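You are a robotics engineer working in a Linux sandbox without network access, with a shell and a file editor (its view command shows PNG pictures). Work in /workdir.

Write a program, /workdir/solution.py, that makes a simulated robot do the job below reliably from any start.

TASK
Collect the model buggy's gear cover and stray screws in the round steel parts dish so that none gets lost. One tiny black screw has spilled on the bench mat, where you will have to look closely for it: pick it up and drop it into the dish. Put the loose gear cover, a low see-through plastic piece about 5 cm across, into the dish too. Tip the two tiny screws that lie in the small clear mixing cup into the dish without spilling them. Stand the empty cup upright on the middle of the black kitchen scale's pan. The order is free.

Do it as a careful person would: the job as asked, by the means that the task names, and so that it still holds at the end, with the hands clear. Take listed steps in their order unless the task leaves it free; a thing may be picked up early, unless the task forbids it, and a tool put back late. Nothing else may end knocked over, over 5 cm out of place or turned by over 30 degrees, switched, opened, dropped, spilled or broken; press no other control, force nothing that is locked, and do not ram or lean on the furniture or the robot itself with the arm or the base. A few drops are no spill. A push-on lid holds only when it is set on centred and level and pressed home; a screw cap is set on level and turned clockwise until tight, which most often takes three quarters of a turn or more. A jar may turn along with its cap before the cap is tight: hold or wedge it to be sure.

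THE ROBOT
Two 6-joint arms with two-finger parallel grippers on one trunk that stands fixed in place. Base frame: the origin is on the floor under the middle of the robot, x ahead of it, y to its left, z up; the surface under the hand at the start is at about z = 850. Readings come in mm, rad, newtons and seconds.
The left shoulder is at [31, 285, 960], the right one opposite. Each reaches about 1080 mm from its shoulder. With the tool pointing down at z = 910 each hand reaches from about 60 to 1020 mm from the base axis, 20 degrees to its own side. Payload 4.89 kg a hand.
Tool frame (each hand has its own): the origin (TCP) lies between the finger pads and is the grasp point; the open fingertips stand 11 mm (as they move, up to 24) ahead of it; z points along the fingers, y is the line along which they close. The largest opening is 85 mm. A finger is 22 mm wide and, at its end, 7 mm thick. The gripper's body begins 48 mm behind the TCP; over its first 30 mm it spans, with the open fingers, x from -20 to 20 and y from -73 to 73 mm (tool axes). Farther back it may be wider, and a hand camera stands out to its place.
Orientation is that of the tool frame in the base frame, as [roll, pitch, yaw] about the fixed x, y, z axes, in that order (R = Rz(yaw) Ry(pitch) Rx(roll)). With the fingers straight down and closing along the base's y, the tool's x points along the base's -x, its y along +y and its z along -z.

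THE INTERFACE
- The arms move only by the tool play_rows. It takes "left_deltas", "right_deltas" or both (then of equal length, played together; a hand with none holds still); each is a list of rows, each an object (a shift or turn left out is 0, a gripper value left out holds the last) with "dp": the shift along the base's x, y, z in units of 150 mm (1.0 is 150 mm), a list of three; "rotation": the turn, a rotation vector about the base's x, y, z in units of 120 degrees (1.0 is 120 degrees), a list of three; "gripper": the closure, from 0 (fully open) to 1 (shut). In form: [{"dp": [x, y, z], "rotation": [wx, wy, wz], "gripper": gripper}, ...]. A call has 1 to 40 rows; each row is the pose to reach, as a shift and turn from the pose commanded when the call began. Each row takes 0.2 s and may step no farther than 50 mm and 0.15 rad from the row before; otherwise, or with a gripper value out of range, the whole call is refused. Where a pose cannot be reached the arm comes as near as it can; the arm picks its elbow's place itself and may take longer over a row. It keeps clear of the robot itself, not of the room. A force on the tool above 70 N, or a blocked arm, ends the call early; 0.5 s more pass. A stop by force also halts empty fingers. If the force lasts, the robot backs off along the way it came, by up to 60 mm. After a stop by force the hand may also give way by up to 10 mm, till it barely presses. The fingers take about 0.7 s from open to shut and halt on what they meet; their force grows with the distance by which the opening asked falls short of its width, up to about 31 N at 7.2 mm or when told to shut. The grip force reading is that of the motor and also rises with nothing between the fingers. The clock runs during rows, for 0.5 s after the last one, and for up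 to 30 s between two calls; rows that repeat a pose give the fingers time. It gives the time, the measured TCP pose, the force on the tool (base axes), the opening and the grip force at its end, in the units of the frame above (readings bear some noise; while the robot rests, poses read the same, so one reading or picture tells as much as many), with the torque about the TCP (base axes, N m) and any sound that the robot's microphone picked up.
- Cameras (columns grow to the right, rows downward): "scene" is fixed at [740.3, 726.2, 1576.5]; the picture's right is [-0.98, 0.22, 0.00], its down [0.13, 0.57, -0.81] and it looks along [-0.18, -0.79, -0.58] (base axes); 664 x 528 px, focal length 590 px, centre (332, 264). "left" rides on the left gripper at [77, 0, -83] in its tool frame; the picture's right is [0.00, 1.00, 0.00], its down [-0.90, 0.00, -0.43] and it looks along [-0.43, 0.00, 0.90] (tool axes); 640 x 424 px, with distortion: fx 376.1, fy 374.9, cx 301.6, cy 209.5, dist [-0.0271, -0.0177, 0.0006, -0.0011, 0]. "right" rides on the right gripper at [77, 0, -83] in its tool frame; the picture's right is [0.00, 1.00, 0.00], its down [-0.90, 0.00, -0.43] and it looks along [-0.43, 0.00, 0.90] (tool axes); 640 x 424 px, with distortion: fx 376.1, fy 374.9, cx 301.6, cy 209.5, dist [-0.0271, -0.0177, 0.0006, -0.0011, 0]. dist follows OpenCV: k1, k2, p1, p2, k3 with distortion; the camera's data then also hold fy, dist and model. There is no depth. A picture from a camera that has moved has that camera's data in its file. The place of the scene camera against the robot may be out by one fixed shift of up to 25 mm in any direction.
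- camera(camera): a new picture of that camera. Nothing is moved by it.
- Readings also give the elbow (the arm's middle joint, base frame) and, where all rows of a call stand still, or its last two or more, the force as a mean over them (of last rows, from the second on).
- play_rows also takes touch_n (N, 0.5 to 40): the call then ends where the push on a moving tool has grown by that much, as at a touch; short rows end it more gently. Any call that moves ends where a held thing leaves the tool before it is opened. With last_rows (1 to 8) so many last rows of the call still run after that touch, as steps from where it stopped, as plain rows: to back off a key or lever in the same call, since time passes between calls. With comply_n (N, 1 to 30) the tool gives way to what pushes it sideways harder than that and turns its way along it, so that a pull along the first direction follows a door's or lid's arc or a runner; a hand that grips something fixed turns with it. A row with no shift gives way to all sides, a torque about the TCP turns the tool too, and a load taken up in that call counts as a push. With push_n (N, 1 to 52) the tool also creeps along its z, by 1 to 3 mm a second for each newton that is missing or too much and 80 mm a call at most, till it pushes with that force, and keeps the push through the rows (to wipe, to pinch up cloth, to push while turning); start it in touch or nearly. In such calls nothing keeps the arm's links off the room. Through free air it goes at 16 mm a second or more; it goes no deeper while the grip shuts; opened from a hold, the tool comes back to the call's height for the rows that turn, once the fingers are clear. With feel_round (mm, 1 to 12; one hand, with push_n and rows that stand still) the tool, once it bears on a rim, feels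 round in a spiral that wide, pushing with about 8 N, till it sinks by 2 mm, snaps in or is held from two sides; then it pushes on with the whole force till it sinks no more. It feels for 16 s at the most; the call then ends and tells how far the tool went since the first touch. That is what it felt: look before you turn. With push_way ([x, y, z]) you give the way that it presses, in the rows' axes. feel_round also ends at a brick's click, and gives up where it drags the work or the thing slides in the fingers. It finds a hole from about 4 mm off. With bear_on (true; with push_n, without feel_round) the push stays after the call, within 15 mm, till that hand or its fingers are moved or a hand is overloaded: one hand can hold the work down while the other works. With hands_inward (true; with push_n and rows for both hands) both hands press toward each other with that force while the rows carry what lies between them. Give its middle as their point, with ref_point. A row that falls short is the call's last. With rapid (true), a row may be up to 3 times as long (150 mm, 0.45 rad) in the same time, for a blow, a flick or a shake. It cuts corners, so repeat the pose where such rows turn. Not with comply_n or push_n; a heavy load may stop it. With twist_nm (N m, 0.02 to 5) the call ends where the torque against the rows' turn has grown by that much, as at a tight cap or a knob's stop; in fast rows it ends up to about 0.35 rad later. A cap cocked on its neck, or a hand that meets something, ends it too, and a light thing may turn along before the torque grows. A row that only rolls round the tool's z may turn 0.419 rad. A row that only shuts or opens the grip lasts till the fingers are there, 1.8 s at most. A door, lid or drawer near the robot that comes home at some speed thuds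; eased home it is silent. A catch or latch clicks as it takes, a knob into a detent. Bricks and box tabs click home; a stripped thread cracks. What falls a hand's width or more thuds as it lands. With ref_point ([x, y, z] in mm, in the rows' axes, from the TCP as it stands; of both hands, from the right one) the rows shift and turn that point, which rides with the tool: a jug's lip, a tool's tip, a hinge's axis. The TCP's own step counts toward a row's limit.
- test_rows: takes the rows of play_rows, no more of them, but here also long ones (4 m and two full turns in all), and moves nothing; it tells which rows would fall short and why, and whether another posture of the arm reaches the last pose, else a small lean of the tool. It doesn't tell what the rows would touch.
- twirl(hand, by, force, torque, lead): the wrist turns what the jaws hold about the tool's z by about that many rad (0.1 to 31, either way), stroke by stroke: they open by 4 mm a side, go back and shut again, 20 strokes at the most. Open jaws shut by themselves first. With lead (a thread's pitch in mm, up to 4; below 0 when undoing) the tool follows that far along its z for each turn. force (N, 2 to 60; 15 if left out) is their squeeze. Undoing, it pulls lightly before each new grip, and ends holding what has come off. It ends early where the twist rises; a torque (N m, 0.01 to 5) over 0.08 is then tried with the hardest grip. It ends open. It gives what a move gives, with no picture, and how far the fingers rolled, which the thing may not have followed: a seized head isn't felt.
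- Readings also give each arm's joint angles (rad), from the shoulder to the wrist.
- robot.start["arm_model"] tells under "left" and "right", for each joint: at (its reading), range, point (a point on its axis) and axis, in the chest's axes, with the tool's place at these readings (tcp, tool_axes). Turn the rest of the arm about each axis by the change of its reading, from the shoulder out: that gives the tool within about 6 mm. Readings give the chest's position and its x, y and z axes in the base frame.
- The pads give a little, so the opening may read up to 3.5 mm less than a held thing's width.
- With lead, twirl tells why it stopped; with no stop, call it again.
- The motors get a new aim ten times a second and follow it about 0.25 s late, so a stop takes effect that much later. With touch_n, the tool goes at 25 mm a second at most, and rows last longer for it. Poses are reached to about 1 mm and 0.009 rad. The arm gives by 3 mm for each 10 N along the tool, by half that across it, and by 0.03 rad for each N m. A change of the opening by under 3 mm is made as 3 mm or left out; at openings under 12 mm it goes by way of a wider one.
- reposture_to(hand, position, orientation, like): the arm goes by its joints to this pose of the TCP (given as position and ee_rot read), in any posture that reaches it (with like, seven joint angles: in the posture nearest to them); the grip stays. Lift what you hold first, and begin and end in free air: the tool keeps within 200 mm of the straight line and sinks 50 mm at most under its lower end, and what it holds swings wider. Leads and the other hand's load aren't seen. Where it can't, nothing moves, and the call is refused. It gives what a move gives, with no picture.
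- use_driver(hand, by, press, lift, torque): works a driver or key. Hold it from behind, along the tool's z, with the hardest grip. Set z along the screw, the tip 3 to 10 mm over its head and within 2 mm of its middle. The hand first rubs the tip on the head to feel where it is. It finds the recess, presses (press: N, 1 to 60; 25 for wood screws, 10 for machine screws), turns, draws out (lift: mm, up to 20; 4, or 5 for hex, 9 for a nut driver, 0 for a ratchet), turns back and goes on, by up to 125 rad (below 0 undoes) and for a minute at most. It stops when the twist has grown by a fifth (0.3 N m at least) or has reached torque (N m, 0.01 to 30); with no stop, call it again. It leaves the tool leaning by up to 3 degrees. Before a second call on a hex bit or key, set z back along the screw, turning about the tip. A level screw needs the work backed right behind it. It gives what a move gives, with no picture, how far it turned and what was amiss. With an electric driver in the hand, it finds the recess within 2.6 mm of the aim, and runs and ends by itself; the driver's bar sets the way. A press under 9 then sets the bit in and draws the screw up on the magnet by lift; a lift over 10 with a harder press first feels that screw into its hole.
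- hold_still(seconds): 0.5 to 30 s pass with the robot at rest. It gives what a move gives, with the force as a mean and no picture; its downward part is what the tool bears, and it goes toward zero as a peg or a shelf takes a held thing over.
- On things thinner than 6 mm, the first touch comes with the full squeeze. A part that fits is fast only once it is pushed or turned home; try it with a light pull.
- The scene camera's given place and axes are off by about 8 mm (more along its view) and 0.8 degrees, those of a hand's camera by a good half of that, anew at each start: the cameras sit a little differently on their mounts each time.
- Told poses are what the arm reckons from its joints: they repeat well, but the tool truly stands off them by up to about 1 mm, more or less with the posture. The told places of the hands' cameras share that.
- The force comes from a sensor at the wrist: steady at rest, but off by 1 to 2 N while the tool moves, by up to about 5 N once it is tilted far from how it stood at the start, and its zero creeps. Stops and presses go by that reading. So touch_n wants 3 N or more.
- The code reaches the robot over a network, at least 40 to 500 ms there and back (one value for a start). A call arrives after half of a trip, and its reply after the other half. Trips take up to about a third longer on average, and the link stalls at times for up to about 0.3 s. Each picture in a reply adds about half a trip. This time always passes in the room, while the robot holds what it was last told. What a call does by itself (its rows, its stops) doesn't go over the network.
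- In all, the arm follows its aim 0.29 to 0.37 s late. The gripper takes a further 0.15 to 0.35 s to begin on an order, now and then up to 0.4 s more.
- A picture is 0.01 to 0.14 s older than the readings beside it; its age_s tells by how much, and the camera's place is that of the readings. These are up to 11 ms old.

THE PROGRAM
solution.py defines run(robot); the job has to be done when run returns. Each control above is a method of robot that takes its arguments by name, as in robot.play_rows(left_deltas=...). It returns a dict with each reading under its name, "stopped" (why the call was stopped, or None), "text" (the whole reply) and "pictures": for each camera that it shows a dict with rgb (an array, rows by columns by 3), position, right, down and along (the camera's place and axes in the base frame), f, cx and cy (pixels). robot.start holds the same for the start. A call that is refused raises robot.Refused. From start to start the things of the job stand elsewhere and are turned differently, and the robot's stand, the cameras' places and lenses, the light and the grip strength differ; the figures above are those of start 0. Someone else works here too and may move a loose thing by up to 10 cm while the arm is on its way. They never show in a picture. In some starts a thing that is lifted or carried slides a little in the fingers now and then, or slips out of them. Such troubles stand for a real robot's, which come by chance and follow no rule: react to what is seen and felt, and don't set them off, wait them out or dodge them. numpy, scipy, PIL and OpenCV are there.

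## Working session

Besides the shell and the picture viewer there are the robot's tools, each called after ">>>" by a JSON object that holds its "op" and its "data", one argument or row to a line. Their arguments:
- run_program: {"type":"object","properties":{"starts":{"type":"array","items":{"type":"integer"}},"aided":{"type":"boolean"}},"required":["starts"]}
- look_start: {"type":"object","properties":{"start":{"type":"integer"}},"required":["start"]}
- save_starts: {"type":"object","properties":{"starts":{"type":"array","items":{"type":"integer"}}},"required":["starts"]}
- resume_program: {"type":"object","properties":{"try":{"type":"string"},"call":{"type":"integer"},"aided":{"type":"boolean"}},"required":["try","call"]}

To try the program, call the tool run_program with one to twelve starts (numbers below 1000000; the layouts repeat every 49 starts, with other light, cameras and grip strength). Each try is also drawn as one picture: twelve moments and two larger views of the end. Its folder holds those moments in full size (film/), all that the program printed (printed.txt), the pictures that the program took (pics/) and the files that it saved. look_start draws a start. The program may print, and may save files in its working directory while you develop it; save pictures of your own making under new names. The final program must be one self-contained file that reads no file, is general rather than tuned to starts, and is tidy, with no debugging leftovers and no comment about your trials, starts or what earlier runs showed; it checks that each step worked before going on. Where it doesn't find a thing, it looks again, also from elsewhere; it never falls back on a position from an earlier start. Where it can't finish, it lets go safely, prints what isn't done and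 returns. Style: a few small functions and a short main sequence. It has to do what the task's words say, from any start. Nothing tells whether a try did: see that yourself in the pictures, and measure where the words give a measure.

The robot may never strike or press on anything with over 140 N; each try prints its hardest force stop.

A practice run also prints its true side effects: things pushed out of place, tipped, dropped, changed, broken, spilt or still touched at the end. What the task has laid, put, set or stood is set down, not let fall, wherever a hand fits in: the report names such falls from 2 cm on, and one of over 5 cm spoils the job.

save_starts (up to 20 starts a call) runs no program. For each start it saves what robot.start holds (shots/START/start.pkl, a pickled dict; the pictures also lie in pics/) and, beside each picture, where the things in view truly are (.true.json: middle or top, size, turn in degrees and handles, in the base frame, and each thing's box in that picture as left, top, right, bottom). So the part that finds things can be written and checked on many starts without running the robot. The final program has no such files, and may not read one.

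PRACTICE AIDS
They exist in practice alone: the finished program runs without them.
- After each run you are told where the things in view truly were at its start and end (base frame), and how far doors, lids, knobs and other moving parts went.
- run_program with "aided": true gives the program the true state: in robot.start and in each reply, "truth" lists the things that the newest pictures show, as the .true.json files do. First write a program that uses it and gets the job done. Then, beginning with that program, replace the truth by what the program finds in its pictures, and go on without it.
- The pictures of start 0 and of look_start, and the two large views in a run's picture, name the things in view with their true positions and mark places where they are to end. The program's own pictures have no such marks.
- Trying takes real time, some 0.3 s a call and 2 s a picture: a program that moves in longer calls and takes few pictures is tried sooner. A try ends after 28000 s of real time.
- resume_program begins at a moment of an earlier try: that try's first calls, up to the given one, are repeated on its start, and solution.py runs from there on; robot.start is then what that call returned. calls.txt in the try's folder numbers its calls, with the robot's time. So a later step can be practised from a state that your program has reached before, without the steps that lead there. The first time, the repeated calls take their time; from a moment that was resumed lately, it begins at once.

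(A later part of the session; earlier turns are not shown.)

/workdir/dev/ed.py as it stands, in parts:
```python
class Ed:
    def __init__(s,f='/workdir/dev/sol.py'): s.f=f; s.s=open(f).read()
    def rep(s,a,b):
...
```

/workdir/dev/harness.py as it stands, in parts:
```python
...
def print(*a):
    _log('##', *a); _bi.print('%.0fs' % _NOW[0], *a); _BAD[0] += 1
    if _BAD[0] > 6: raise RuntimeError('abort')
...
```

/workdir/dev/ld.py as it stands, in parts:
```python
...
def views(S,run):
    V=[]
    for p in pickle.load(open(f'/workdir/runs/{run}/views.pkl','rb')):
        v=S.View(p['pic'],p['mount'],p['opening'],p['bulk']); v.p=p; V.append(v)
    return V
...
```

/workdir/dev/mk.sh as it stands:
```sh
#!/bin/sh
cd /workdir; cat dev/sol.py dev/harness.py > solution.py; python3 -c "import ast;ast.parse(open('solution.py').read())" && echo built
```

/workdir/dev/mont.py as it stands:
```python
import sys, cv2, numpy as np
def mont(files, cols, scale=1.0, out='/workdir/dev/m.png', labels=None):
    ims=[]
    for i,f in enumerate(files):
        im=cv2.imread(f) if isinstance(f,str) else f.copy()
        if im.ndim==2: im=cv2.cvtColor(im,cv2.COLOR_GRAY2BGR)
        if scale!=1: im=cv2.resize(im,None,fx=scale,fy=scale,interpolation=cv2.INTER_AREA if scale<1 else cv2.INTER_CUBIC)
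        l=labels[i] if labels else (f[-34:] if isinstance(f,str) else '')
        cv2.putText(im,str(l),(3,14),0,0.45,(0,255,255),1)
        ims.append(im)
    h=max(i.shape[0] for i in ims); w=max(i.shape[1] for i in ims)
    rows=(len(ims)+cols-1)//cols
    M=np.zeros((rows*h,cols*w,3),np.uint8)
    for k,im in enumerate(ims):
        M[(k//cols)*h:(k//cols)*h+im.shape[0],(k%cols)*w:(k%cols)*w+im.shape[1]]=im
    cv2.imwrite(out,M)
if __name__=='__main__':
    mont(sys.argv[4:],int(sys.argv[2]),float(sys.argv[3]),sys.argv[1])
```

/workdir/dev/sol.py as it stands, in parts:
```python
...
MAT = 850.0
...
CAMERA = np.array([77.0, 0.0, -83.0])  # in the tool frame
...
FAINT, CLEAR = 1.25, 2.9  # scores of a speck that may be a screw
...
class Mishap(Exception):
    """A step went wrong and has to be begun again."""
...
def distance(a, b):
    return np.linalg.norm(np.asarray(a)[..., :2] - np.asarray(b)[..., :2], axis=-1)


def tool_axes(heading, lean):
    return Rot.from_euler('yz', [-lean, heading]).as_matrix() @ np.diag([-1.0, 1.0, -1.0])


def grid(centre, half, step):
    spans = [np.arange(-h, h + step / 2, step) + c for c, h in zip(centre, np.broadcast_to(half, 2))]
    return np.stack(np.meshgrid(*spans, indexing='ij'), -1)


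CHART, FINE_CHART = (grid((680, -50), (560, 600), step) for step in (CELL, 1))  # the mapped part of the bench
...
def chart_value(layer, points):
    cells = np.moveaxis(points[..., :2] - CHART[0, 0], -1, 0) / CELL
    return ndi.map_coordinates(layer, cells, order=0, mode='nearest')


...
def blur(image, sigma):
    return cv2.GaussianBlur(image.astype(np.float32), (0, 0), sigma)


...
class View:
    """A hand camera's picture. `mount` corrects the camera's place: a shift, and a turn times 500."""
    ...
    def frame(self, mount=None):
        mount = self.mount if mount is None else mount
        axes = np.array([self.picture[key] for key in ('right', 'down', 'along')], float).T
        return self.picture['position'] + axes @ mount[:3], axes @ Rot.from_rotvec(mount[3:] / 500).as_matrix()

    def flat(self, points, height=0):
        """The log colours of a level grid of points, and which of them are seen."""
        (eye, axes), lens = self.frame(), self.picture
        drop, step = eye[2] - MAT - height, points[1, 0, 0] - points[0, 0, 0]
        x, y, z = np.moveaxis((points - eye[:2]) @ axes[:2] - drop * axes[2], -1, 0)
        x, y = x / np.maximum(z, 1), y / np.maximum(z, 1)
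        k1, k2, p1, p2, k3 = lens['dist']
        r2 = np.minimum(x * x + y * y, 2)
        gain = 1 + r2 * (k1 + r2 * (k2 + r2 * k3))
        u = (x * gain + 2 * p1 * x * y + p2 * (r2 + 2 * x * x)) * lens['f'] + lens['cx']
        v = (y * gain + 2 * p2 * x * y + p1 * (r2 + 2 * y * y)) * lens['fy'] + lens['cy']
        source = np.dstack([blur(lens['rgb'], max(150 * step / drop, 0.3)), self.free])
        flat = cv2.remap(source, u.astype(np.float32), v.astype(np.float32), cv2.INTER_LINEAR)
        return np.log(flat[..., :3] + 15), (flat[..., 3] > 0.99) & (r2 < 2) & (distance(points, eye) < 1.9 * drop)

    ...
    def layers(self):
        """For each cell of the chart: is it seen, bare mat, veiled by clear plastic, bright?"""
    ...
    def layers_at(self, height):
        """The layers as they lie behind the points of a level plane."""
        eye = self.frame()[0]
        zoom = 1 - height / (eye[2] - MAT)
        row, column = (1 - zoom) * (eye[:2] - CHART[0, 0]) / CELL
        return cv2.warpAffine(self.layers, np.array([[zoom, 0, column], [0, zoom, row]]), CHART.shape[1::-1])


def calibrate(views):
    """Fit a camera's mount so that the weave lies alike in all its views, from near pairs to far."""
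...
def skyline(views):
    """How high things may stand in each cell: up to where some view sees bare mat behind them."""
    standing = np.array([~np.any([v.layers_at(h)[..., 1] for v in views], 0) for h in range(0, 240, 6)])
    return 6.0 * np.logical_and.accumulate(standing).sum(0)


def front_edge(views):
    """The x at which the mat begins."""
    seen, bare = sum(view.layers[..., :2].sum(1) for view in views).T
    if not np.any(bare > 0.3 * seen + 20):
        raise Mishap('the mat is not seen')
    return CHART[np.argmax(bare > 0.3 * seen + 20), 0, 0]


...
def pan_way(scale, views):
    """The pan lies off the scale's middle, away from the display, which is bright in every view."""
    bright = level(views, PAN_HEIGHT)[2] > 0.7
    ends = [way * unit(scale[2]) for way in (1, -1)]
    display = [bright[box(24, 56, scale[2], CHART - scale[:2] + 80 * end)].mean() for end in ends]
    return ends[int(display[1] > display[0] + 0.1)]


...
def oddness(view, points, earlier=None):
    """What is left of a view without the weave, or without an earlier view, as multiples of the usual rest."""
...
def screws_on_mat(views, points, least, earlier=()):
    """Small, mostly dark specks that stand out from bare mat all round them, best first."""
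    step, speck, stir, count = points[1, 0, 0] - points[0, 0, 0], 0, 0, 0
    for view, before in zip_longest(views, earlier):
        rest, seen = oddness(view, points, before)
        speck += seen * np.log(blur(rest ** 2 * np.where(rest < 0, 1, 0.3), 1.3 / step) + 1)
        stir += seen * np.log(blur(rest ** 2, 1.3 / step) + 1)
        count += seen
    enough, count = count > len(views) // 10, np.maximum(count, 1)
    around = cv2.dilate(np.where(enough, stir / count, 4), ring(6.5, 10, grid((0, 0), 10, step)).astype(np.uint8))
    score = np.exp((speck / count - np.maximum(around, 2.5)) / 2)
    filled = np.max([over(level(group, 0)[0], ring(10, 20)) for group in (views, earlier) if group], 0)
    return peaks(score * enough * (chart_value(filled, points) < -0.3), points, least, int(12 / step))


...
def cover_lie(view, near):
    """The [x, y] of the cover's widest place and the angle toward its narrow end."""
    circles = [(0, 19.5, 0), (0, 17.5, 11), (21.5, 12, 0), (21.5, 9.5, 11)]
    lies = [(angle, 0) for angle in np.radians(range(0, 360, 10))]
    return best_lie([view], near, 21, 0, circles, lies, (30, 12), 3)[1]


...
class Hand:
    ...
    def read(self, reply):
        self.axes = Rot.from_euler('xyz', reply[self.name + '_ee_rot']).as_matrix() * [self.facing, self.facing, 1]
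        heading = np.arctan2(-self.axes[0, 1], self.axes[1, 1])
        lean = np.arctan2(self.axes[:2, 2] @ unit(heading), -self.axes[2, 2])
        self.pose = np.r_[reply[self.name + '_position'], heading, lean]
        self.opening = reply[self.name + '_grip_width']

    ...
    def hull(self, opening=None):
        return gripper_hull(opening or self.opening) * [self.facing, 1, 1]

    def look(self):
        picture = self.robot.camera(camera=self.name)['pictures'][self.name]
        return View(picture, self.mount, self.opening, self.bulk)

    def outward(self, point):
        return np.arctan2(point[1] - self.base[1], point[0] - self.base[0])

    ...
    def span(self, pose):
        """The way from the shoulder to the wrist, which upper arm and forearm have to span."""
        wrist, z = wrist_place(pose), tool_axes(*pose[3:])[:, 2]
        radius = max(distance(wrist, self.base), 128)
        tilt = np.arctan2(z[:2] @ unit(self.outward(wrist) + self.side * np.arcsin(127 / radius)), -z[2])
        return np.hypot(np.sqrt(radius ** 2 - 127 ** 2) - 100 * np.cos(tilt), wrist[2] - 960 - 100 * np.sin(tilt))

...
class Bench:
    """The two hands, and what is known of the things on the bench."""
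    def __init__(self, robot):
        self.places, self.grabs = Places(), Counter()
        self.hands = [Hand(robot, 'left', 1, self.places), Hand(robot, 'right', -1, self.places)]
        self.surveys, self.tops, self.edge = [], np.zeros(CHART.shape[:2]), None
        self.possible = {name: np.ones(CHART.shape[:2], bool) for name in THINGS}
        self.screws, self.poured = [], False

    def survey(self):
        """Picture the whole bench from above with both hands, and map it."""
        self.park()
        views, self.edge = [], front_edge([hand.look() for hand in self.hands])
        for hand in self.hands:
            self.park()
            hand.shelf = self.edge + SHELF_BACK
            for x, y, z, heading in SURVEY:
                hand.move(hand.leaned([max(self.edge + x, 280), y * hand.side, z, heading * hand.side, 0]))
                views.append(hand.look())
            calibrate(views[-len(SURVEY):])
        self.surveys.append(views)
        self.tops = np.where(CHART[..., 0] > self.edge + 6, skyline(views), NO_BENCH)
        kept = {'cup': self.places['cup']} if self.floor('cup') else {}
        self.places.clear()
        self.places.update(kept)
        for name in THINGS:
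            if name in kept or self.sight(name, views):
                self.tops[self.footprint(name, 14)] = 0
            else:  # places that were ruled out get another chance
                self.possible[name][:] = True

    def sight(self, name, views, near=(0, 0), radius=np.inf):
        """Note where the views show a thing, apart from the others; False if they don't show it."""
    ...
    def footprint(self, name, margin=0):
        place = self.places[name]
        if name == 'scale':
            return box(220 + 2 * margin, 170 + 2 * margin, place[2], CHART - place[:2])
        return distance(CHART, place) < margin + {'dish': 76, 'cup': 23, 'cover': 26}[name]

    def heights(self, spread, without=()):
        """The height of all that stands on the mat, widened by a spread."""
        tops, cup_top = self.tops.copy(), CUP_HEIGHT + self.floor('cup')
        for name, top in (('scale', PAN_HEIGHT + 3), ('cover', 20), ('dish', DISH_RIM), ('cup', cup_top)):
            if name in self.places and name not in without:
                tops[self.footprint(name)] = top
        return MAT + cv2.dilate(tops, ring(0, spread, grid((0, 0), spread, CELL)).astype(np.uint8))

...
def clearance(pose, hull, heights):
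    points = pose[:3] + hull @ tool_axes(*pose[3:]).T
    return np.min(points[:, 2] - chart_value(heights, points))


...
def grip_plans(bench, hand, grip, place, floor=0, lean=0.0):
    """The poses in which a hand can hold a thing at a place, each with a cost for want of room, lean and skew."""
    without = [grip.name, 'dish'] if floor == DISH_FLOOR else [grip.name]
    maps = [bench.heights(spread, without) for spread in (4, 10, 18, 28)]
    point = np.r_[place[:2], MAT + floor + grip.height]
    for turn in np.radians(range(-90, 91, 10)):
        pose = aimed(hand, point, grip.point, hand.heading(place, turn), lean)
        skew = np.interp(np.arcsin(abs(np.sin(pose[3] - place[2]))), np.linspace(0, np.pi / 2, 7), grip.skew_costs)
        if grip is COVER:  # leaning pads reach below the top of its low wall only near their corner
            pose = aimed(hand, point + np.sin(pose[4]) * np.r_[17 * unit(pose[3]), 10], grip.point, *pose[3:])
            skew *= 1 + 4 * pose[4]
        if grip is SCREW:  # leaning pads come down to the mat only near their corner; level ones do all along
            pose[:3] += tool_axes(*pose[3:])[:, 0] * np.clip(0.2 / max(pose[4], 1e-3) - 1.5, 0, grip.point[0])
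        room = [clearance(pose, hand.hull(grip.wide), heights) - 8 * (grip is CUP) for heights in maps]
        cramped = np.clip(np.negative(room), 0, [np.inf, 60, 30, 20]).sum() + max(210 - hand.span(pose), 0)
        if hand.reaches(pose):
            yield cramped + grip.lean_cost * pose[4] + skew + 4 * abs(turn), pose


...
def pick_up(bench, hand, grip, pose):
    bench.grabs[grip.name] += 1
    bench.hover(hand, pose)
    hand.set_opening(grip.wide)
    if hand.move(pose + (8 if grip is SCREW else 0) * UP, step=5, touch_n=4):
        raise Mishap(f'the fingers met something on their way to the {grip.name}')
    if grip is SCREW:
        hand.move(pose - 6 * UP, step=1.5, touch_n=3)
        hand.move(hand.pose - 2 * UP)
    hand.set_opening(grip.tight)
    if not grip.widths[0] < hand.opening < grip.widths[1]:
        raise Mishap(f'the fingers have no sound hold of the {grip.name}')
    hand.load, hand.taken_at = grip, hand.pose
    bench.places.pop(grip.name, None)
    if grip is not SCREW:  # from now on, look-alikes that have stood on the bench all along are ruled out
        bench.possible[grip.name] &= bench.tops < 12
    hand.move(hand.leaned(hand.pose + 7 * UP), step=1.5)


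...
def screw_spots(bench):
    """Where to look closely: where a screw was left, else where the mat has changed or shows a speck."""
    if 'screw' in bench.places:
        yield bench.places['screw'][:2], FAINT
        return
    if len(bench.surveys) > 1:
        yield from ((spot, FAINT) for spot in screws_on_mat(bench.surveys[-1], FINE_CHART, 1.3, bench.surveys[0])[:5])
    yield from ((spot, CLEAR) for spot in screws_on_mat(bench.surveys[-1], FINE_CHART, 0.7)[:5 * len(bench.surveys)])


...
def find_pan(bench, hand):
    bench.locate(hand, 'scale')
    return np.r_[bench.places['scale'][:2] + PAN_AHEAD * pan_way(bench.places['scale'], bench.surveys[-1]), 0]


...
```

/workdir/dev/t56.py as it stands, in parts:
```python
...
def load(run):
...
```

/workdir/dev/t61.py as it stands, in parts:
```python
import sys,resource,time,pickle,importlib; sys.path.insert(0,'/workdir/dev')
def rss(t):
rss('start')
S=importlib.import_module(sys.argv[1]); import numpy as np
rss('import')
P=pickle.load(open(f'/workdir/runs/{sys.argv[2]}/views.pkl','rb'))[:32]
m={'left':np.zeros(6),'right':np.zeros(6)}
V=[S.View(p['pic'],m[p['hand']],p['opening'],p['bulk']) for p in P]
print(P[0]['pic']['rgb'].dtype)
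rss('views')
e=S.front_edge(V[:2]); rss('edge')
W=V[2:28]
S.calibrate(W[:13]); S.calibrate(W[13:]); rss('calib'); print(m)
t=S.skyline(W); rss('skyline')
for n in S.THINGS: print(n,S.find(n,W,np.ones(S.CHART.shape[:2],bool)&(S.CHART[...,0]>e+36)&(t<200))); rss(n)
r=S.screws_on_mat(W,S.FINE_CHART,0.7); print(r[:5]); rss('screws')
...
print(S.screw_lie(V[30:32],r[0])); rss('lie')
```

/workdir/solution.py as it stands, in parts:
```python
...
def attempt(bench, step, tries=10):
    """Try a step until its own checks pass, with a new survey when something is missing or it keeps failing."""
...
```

```bash
cd /workdir; cat > dev/rp.py <<'E'
import sys,glob,json,cv2,pickle,os,numpy as np
sys.path.insert(0,'/workdir/dev')
np.set_printoptions(precision=1, suppress=True, linewidth=200)
class R: start={f'{h}_{k}':v for h in('left','right') for k,v in (('ee_rot',[3.14,0,3.14]),('position',[0,0,0]),('grip_width',85.2))}
def pics(run):
    out=[]
    for f in sorted(glob.glob(f'/workdir/runs/{run}/pics/*.json')):
        if 'scene' in f or 'true' in f or '/000_' in f: continue
        p=json.load(open(f)); p['rgb']=cv2.imread(f[:-4]+'png')[...,::-1].copy(); p['position']=np.array(p['position']); p['hand']=f[:-5].split('_')[-1]; p['file']=f; out.append(p)
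    return out
def bench(S,run):
    b=S.Bench(R); H={h.name:h for h in b.hands}; P=pics(run)
    V=[S.View(p,H[p['hand']].mount,85.2,0) for p in P]
    c=f'/workdir/dev/cache_{run}.pkl'
    if os.path.exists(c): b.edge,H['left'].mount[:],H['right'].mount[:],b.tops=pickle.load(open(c,'rb'))
    else:
        b.edge=S.front_edge(V[:2]); S.calibrate(V[2:15]); S.calibrate(V[15:28])
        b.tops=np.where(S.CHART[...,0]>b.edge+6,S.skyline(V[2:28]),1)
        pickle.dump((b.edge,H['left'].mount,H['right'].mount,b.tops),open(c,'wb'))
    for h in b.hands: h.shelf=b.edge+S.SHELF_BACK
    for n in S.THINGS:
        if b.sight(n,V[2:28]): b.tops[b.footprint(n,14)]=0
    return b,V
E
cat > dev/t62.py <<'E'
from rp import *
import sol as S
from mont import mont
run=sys.argv[1]
b,V=bench(S,run); print(b.places)
k=int(sys.argv[2]); v=[v for v in V if f'/{k:03d}_' in v.picture['file']][0]
b.sight('cover',[v],b.places['cover'],130); c=S.cover_lie(v,b.places['cover']); print(c,np.degrees(c[2]))
h=b.hands[0]
for f in (1,-1):
    h.facing=f; print('facing',f)
    for cost,p in sorted({tuple(p.round(3)):(round(k,1),p) for k,p in S.grip_plans(b,h,S.COVER,c)}.values(),key=lambda x:x[1][3]):
        print(cost,p[:3],np.degrees(p[3:]),'turn',round(np.degrees(p[3]-h.outward(c))),[round(S.clearance(p,h.hull(70),b.heights(s,['cover']))) for s in (2,4,10,18,28)])
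P=S.grid((c[0]-60,c[1]),170,0.5)
t=S.chart_value(b.tops,P); im=cv2.applyColorMap(np.clip(t*1.5,0,255).astype('u1'),cv2.COLORMAP_TURBO)
rgb,ok=v.flat(P); fl=(np.clip(np.exp(rgb)-15,0,255)*ok[...,None]).astype('u1')[...,::-1]
cv2.imwrite('/workdir/dev/m.png',np.hstack([im[::-1,::-1],fl[::-1,::-1]]))
E
cd dev; python3 t62.py 054_start832 162
```

```text
{'dish': array([ 582., -250.,    0.]), 'scale': array([538., 190.,   0.]), 'cup': array([436.,  -2.,   0.]), 'cover': array([1028. ,  186. ,   -0.8])}
[1026.   187.     3.7] 210.00000000000003
facing 1
562.4 [1024.4  190.2  876. ] [-63.6  33.2] turn -50 [-28, -34, -36, -191, -234]
511.7 [1024.2  189.4  876.3] [-53.6  26.9] turn -40 [-15, -23, -29, -223, -228]
542.9 [1024.1  188.8  876.3] [-43.6  23.5] turn -30 [-5, -11, -23, -35, -228]
624.9 [1023.9  188.4  876.3] [-33.6  21.8] turn -20 [-26, -32, -38, -50, -225]
488.0 [1023.9  187.9  876.4] [-23.6  20.6] turn -10 [-36, -42, -54, -66, -78]
261.9 [1023.9  187.5  876.4] [-13.6  20.1] turn 0 [-46, -46, -56, -64, -76]
217.6 [1023.7  187.1  876.4] [-3.6 20.6] turn 10 [-48, -48, -60, -72, -78]
197.6 [1023.5  186.7  876.3] [ 6.4 21.8] turn 20 [-50, -50, -59, -65, -74]
192.0 [1023.4  186.2  876.3] [16.4 24.1] turn 30 [-52, -52, -58, -64, -70]
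164.8 [1023.3  185.7  876.3] [26.4 27.5] turn 40 [-23, -29, -53, -59, -223]
147.0 [1022.9  184.7  875.8] [36.4 35. ] turn 50 [-21, -21, -33, -39, -227]
facing -1
562.4 [1024.4  190.2  876. ] [-63.6  33.2] turn -50 [-28, -34, -36, -191, -234]
511.7 [1024.2  189.4  876.3] [-53.6  26.9] turn -40 [-15, -23, -29, -223, -228]
542.9 [1024.1  188.8  876.3] [-43.6  23.5] turn -30 [-5, -11, -23, -77, -228]
575.7 [1023.9  188.4  876.3] [-33.6  21.8] turn -20 [-5, -5, -17, -78, -225]
397.4 [1023.9  187.9  876.4] [-23.6  20.6] turn -10 [1, 1, -5, -103, -111]
219.6 [1023.9  187.5  876.4] [-13.6  20.1] turn 0 [7, 7, -104, -104, -111]
```

View /workdir/dev/m.png

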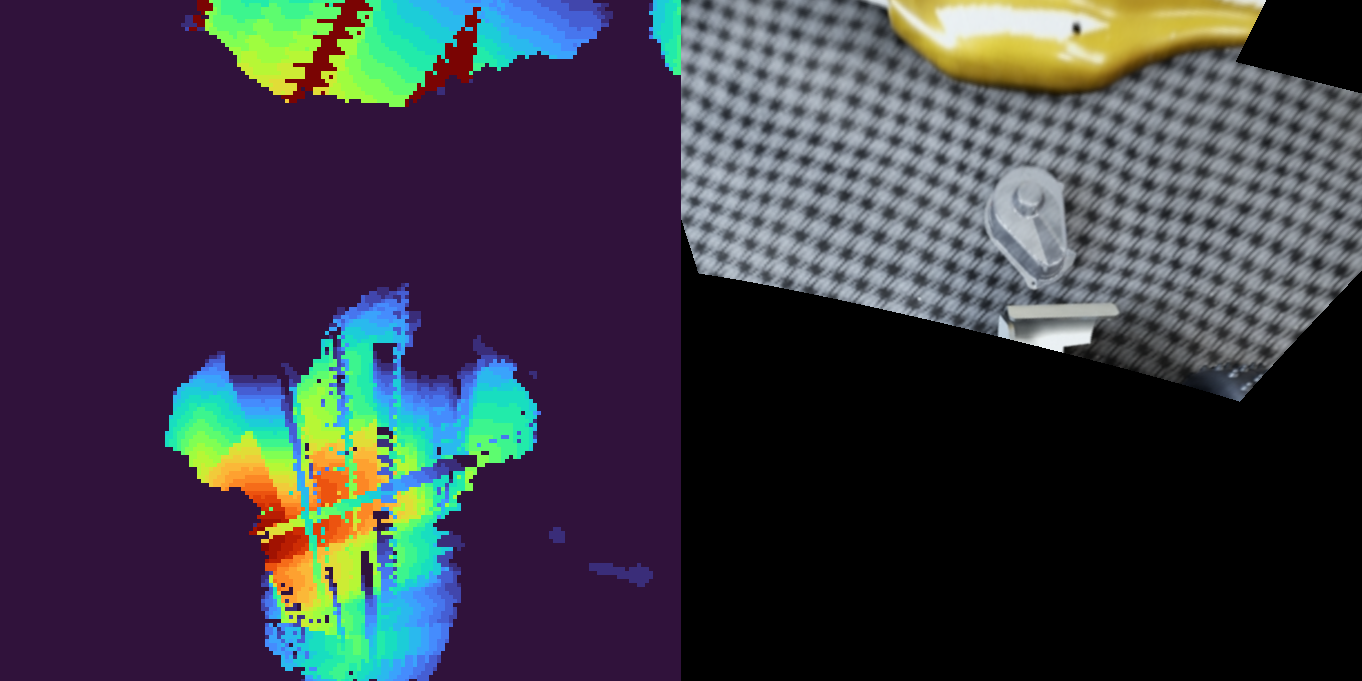

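```bash
cd /workdir; python3 - <<'E'
s=open('dev/sol.py').read()
def rep(a,b):
    global s
    assert s.count(a)==1,(a,s.count(a)); s=s.replace(a,b)
rep('''    step, speck, stir, count = points[1, 0, 0] - points[0, 0, 0], 0, 0, 0
    for view, before in zip_longest(views, earlier):
        rest, seen = oddness(view, points, before)
        speck += seen * np.log(blur(rest ** 2 * np.where(rest < 0, 1, 0.3), 1.3 / step) + 1)
        stir += seen * np.log(blur(rest ** 2, 1.3 / step) + 1)
        count += seen
''','''    step, (speck, stir, count) = points[1, 0, 0] - points[0, 0, 0], np.zeros((3, *points.shape[:2]), np.float32)
    for view, before in zip_longest(views, earlier):
        for part in ndi.find_objects(chart_value(view.layers[..., 0], points)):
            rest, seen = oddness(view, points[part], before)
            speck[part] += seen * np.log(blur(rest ** 2 * np.where(rest < 0, 1, 0.3), 1.3 / step) + 1)
            stir[part] += seen * np.log(blur(rest ** 2, 1.3 / step) + 1)
            count[part] += seen
''')
rep('''        (eye, axes), lens = self.frame(), self.picture
        drop, step = eye[2] - MAT - height, points[1, 0, 0] - points[0, 0, 0]
''','''        (eye, axes, points), lens = map(np.float32, (*self.frame(), points)), self.picture
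        drop, step = eye[2] - MAT - height, points[1, 0, 0] - points[0, 0, 0]
''')
rep('''        flat = cv2.remap(source, u.astype(np.float32), v.astype(np.float32), cv2.INTER_LINEAR)
''','''        flat = cv2.remap(source, *np.float32([u, v]), cv2.INTER_LINEAR)
''')
open('dev/sol.py','w').write(s)
E
python3 -c "import numpy; print(numpy.__version__)"; python3 - <<'E'
import pickle
p=pickle.load(open('/workdir/runs/052_start241/views.pkl','rb'))[3]['pic']; print({k:type(v) for k,v in p.items()}, type(p['dist'][0]))
E
python3 dev/t61.py sol 052_start241
```

```text
2.3.5
{'position': <class 'numpy.ndarray'>, 'right': <class 'numpy.ndarray'>, 'down': <class 'numpy.ndarray'>, 'along': <class 'numpy.ndarray'>, 'f': <class 'float'>, 'cx': <class 'float'>, 'cy': <class 'float'>, 'fy': <class 'float'>, 'dist': <class 'numpy.ndarray'>, 'model': <class 'str'>, 'age_s': <class 'float'>, 'rgb': <class 'numpy.ndarray'>} <class 'numpy.float64'>
start          now 12 peak 12 cpu 0.0
import         now 117 peak 136 cpu 0.9
uint8
views          now 164 peak 166 cpu 1.1
edge           now 203 peak 203 cpu 1.8
calib          now 213 peak 246 cpu 12.6
{'left': array([ 0.79931673, -0.56292877, -6.21386249,  1.18308117,  1.44149041,
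        2.70547954]), 'right': array([ 2.85189042, -3.9030101 , -8.65530164, -1.32734332,  0.73304759,
       -3.68390923])}
skyline        now 277 peak 289 cpu 25.4
dish [ 530. -236.    0.]
dish           now 278 peak 278 cpu 25.7
scale [586. 190.   0.]
scale          now 278 peak 278 cpu 27.3
cup [500. -10.   0.]
cup            now 278 peak 278 cpu 27.6
cover [1.07800000e+03 2.14000000e+02 2.61799388e-01]
cover          now 278 peak 278 cpu 28.2
[array([922., -45.]), array([891.,  -5.]), array([ 773., -153.]), array([769., 343.]), array([498., 350.])]
screws         now 271 peak 322 cpu 37.2
[array([921., -45.])]
close          now 287 peak 287 cpu 37.7
[ 9.21750619e+02 -4.47107446e+01  6.98131701e-01]
lie            now 287 peak 287 cpu 38.9
```

```bash
cd /workdir; python3 - <<'E'
s=open('dev/sol.py').read()
def rep(a,b,n=1):
    global s
    assert s.count(a)==n,(a,s.count(a)); s=s.replace(a,b)
rep("k1, k2, p1, p2, k3 = lens['dist']","k1, k2, p1, p2, k3 = np.float32(lens['dist'])")
rep('''    standing = np.array([~np.any([v.layers_at(h)[..., 1] for v in views], 0) for h in range(0, 240, 6)])
''','''    standing = [sum(view.layers_at(height)[..., 1] for view in views) == 0 for height in range(0, 240, 6)]
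''')
rep('''        self.surveys, self.tops, self.edge = [], np.zeros(CHART.shape[:2]), None
''','''        self.surveys, self.first_views, self.views = 0, [], []
        self.tops, self.edge, self.blocked = np.zeros(CHART.shape[:2]), None, []
''')
rep('''        self.surveys.append(views)
''','''        self.surveys, self.first_views, self.views = self.surveys + 1, self.first_views or views, views
''')
rep('''    if len(bench.surveys) > 1:
        yield from ((spot, FAINT) for spot in screws_on_mat(bench.surveys[-1], FINE_CHART, 1.3, bench.surveys[0])[:5])
    yield from ((spot, CLEAR) for spot in screws_on_mat(bench.surveys[-1], FINE_CHART, 0.7)[:5 * len(bench.surveys)])
''','''    if bench.surveys > 1:
        yield from ((spot, FAINT) for spot in screws_on_mat(bench.views, FINE_CHART, 1.3, bench.first_views)[:5])
    yield from ((spot, CLEAR) for spot in screws_on_mat(bench.views, FINE_CHART, 0.7)[:5 * bench.surveys])
''')
rep("pan_way(bench.places['scale'], bench.surveys[-1])","pan_way(bench.places['scale'], bench.views)")
# room and blocked poses
rep('''    maps = [bench.heights(spread, without) for spread in (4, 10, 18, 28)]
''','''    bounds = [bench.heights(spread, without) for spread in (4, 10, 18, 28)]
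    maps = [np.minimum(bound, (bound + 3 * (MAT + 60)) / 4) for bound in bounds]  # high bounds are mostly too high
''')
rep('''        cramped = np.clip(np.negative(room), 0, [np.inf, 60, 30, 20]).sum() + max(210 - hand.span(pose), 0)
''','''        blocked = sum(distance(hand.eye(pose), eye) < 45 for eye in bench.blocked)
        cramped = -np.minimum(room + [hand.span(pose) - 210], 0).sum() + 150 * blocked
''')
rep('''    def look(self):
''','''    def eye(self, pose):
        return pose[:3] + tool_axes(*pose[3:]) @ (CAMERA * [self.facing, 1, 1])

    def look(self):
''')
rep('''step=5, touch_n=4):
        raise Mishap(f'the fingers met something on their way to the {grip.name}')
''','''step=5, touch_n=4):
        bench.blocked.append(hand.eye(pose))
        raise Mishap(f'the hand met something on its way to the {grip.name}')
''')
open('dev/sol.py','w').write(s)
E
grep -n "surveys" dev/sol.py; python3 dev/t61.py sol 052_start241 | grep peak; cd dev; python3 t62.py 054_start832 162; ls ../runs | grep -E "^0(4[0-9]|5)" | tr '\n' ' '
```

```text
540:        self.surveys, self.first_views, self.views = 0, [], []
556:        self.surveys, self.first_views, self.views = self.surveys + 1, self.first_views or views, views
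810:    if bench.surveys > 1:
812:    yield from ((spot, CLEAR) for spot in screws_on_mat(bench.views, FINE_CHART, 0.7)[:5 * bench.surveys])
998:    unmapped = not bench.surveys
start          now 12 peak 12 cpu 0.0
import         now 117 peak 136 cpu 0.9
views          now 164 peak 166 cpu 1.2
edge           now 173 peak 199 cpu 1.9
calib          now 221 peak 243 cpu 9.7
skyline        now 245 peak 245 cpu 21.5
dish           now 247 peak 247 cpu 21.8
scale          now 247 peak 247 cpu 23.2
cup            now 247 peak 247 cpu 23.5
cover          now 247 peak 247 cpu 24.1
screws         now 250 peak 301 cpu 33.8
close          now 258 peak 258 cpu 34.3
lie            now 259 peak 259 cpu 35.7
{'dish': array([ 582., -250.,    0.]), 'scale': array([538., 190.,   0.]), 'cup': array([436.,  -2.,   0.]), 'cover': array([1028. ,  186. ,   -0.8])}
[1026.   187.     3.7] 210.00000000000003
facing 1
663.0 [1024.4  190.2  876. ] [-63.6  33.2] turn -50 [-28, -34, -36, -191, -234]
642.8 [1024.2  189.4  876.3] [-53.6  26.9] turn -40 [-15, -23, -29, -223, -228]
621.2 [1024.1  188.8  876.3] [-43.6  23.5] turn -30 [-5, -11, -23, -35, -228]
638.0 [1023.9  188.4  876.3] [-33.6  21.8] turn -20 [-26, -32, -38, -50, -225]
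392.4 [1023.9  187.9  876.4] [-23.6  20.6] turn -10 [-36, -42, -54, -66, -78]
138.7 [1023.9  187.5  876.4] [-13.6  20.1] turn 0 [-46, -46, -56, -64, -76]
77.1 [1023.7  187.1  876.4] [-3.6 20.6] turn 10 [-48, -48, -60, -72, -78]
60.9 [1023.5  186.7  876.3] [ 6.4 21.8] turn 20 [-50, -50, -59, -65, -74]
68.8 [1023.4  186.2  876.3] [16.4 24.1] turn 30 [-52, -52, -58, -64, -70]
153.7 [1023.3  185.7  876.3] [26.4 27.5] turn 40 [-23, -29, -53, -59, -223]
192.5 [1022.9  184.7  875.8] [36.4 35. ] turn 50 [-21, -21, -33, -39, -227]
facing -1
663.0 [1024.4  190.2  876. ] [-63.6  33.2] turn -50 [-28, -34, -36, -191, -234]
642.8 [1024.2  189.4  876.3] [-53.6  26.9] turn -40 [-15, -23, -29, -223, -228]
621.2 [1024.1  188.8  876.3] [-43.6  23.5] turn -30 [-5, -11, -23, -77, -228]
638.0 [1023.9  188.4  876.3] [-33.6  21.8] turn -20 [-5, -5, -17, -78, -225]
392.4 [1023.9  187.9  876.4] [-23.6  20.6] turn -10 [1, 1, -5, -103, -111]
136.7 [1023.9  187.5  876.4] [-13.6  20.1] turn 0 [7, 7, -104, -104, -111]
040_start52 041_start106 041_start123 041_start50 041_start51 041_start57 041_start58 041_start64 041_start66 041_start74 041_start84 042_start118 042_start119 042_start120 042_start122 042_start124 042_start125 042_start126 042_start127 042_start128 042_start181 043_start129 043_start130 043_start131 043_start134 043_start135 043_start136 043_start149 043_start153 043_start155 043_start230 044_start39 044_start40 044_start41 044_start42 044_start43 044_start44 044_start45 044_start46 044_start47 044_start48 047_start43 047_start44 047_start45 048_start40 048_start44 048_start45 049_start45 050_start15 050_start31 050_start37 050_start40 050_start9 050_start94 051_start143 051_start192 051_start94 052_start241 052_start290 052_start89 052_start93 053_start301 053_start312 053_start323 053_start334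 053_start345 053_start356 053_start367 053_start378 053_start389 053_start400 054_start1068 054_start535 054_start583 054_start629 054_start679 054_start729 054_start782 054_start832 054_start864 054_start897 054_start940 054_start981 
```

```bash
cd /workdir; sh dev/mk.sh; cat >> solution.py <<'E'
def _run(robot):
    bench = Bench(robot)
    attempt(bench, collect_cover)
E
```

```text
built
```

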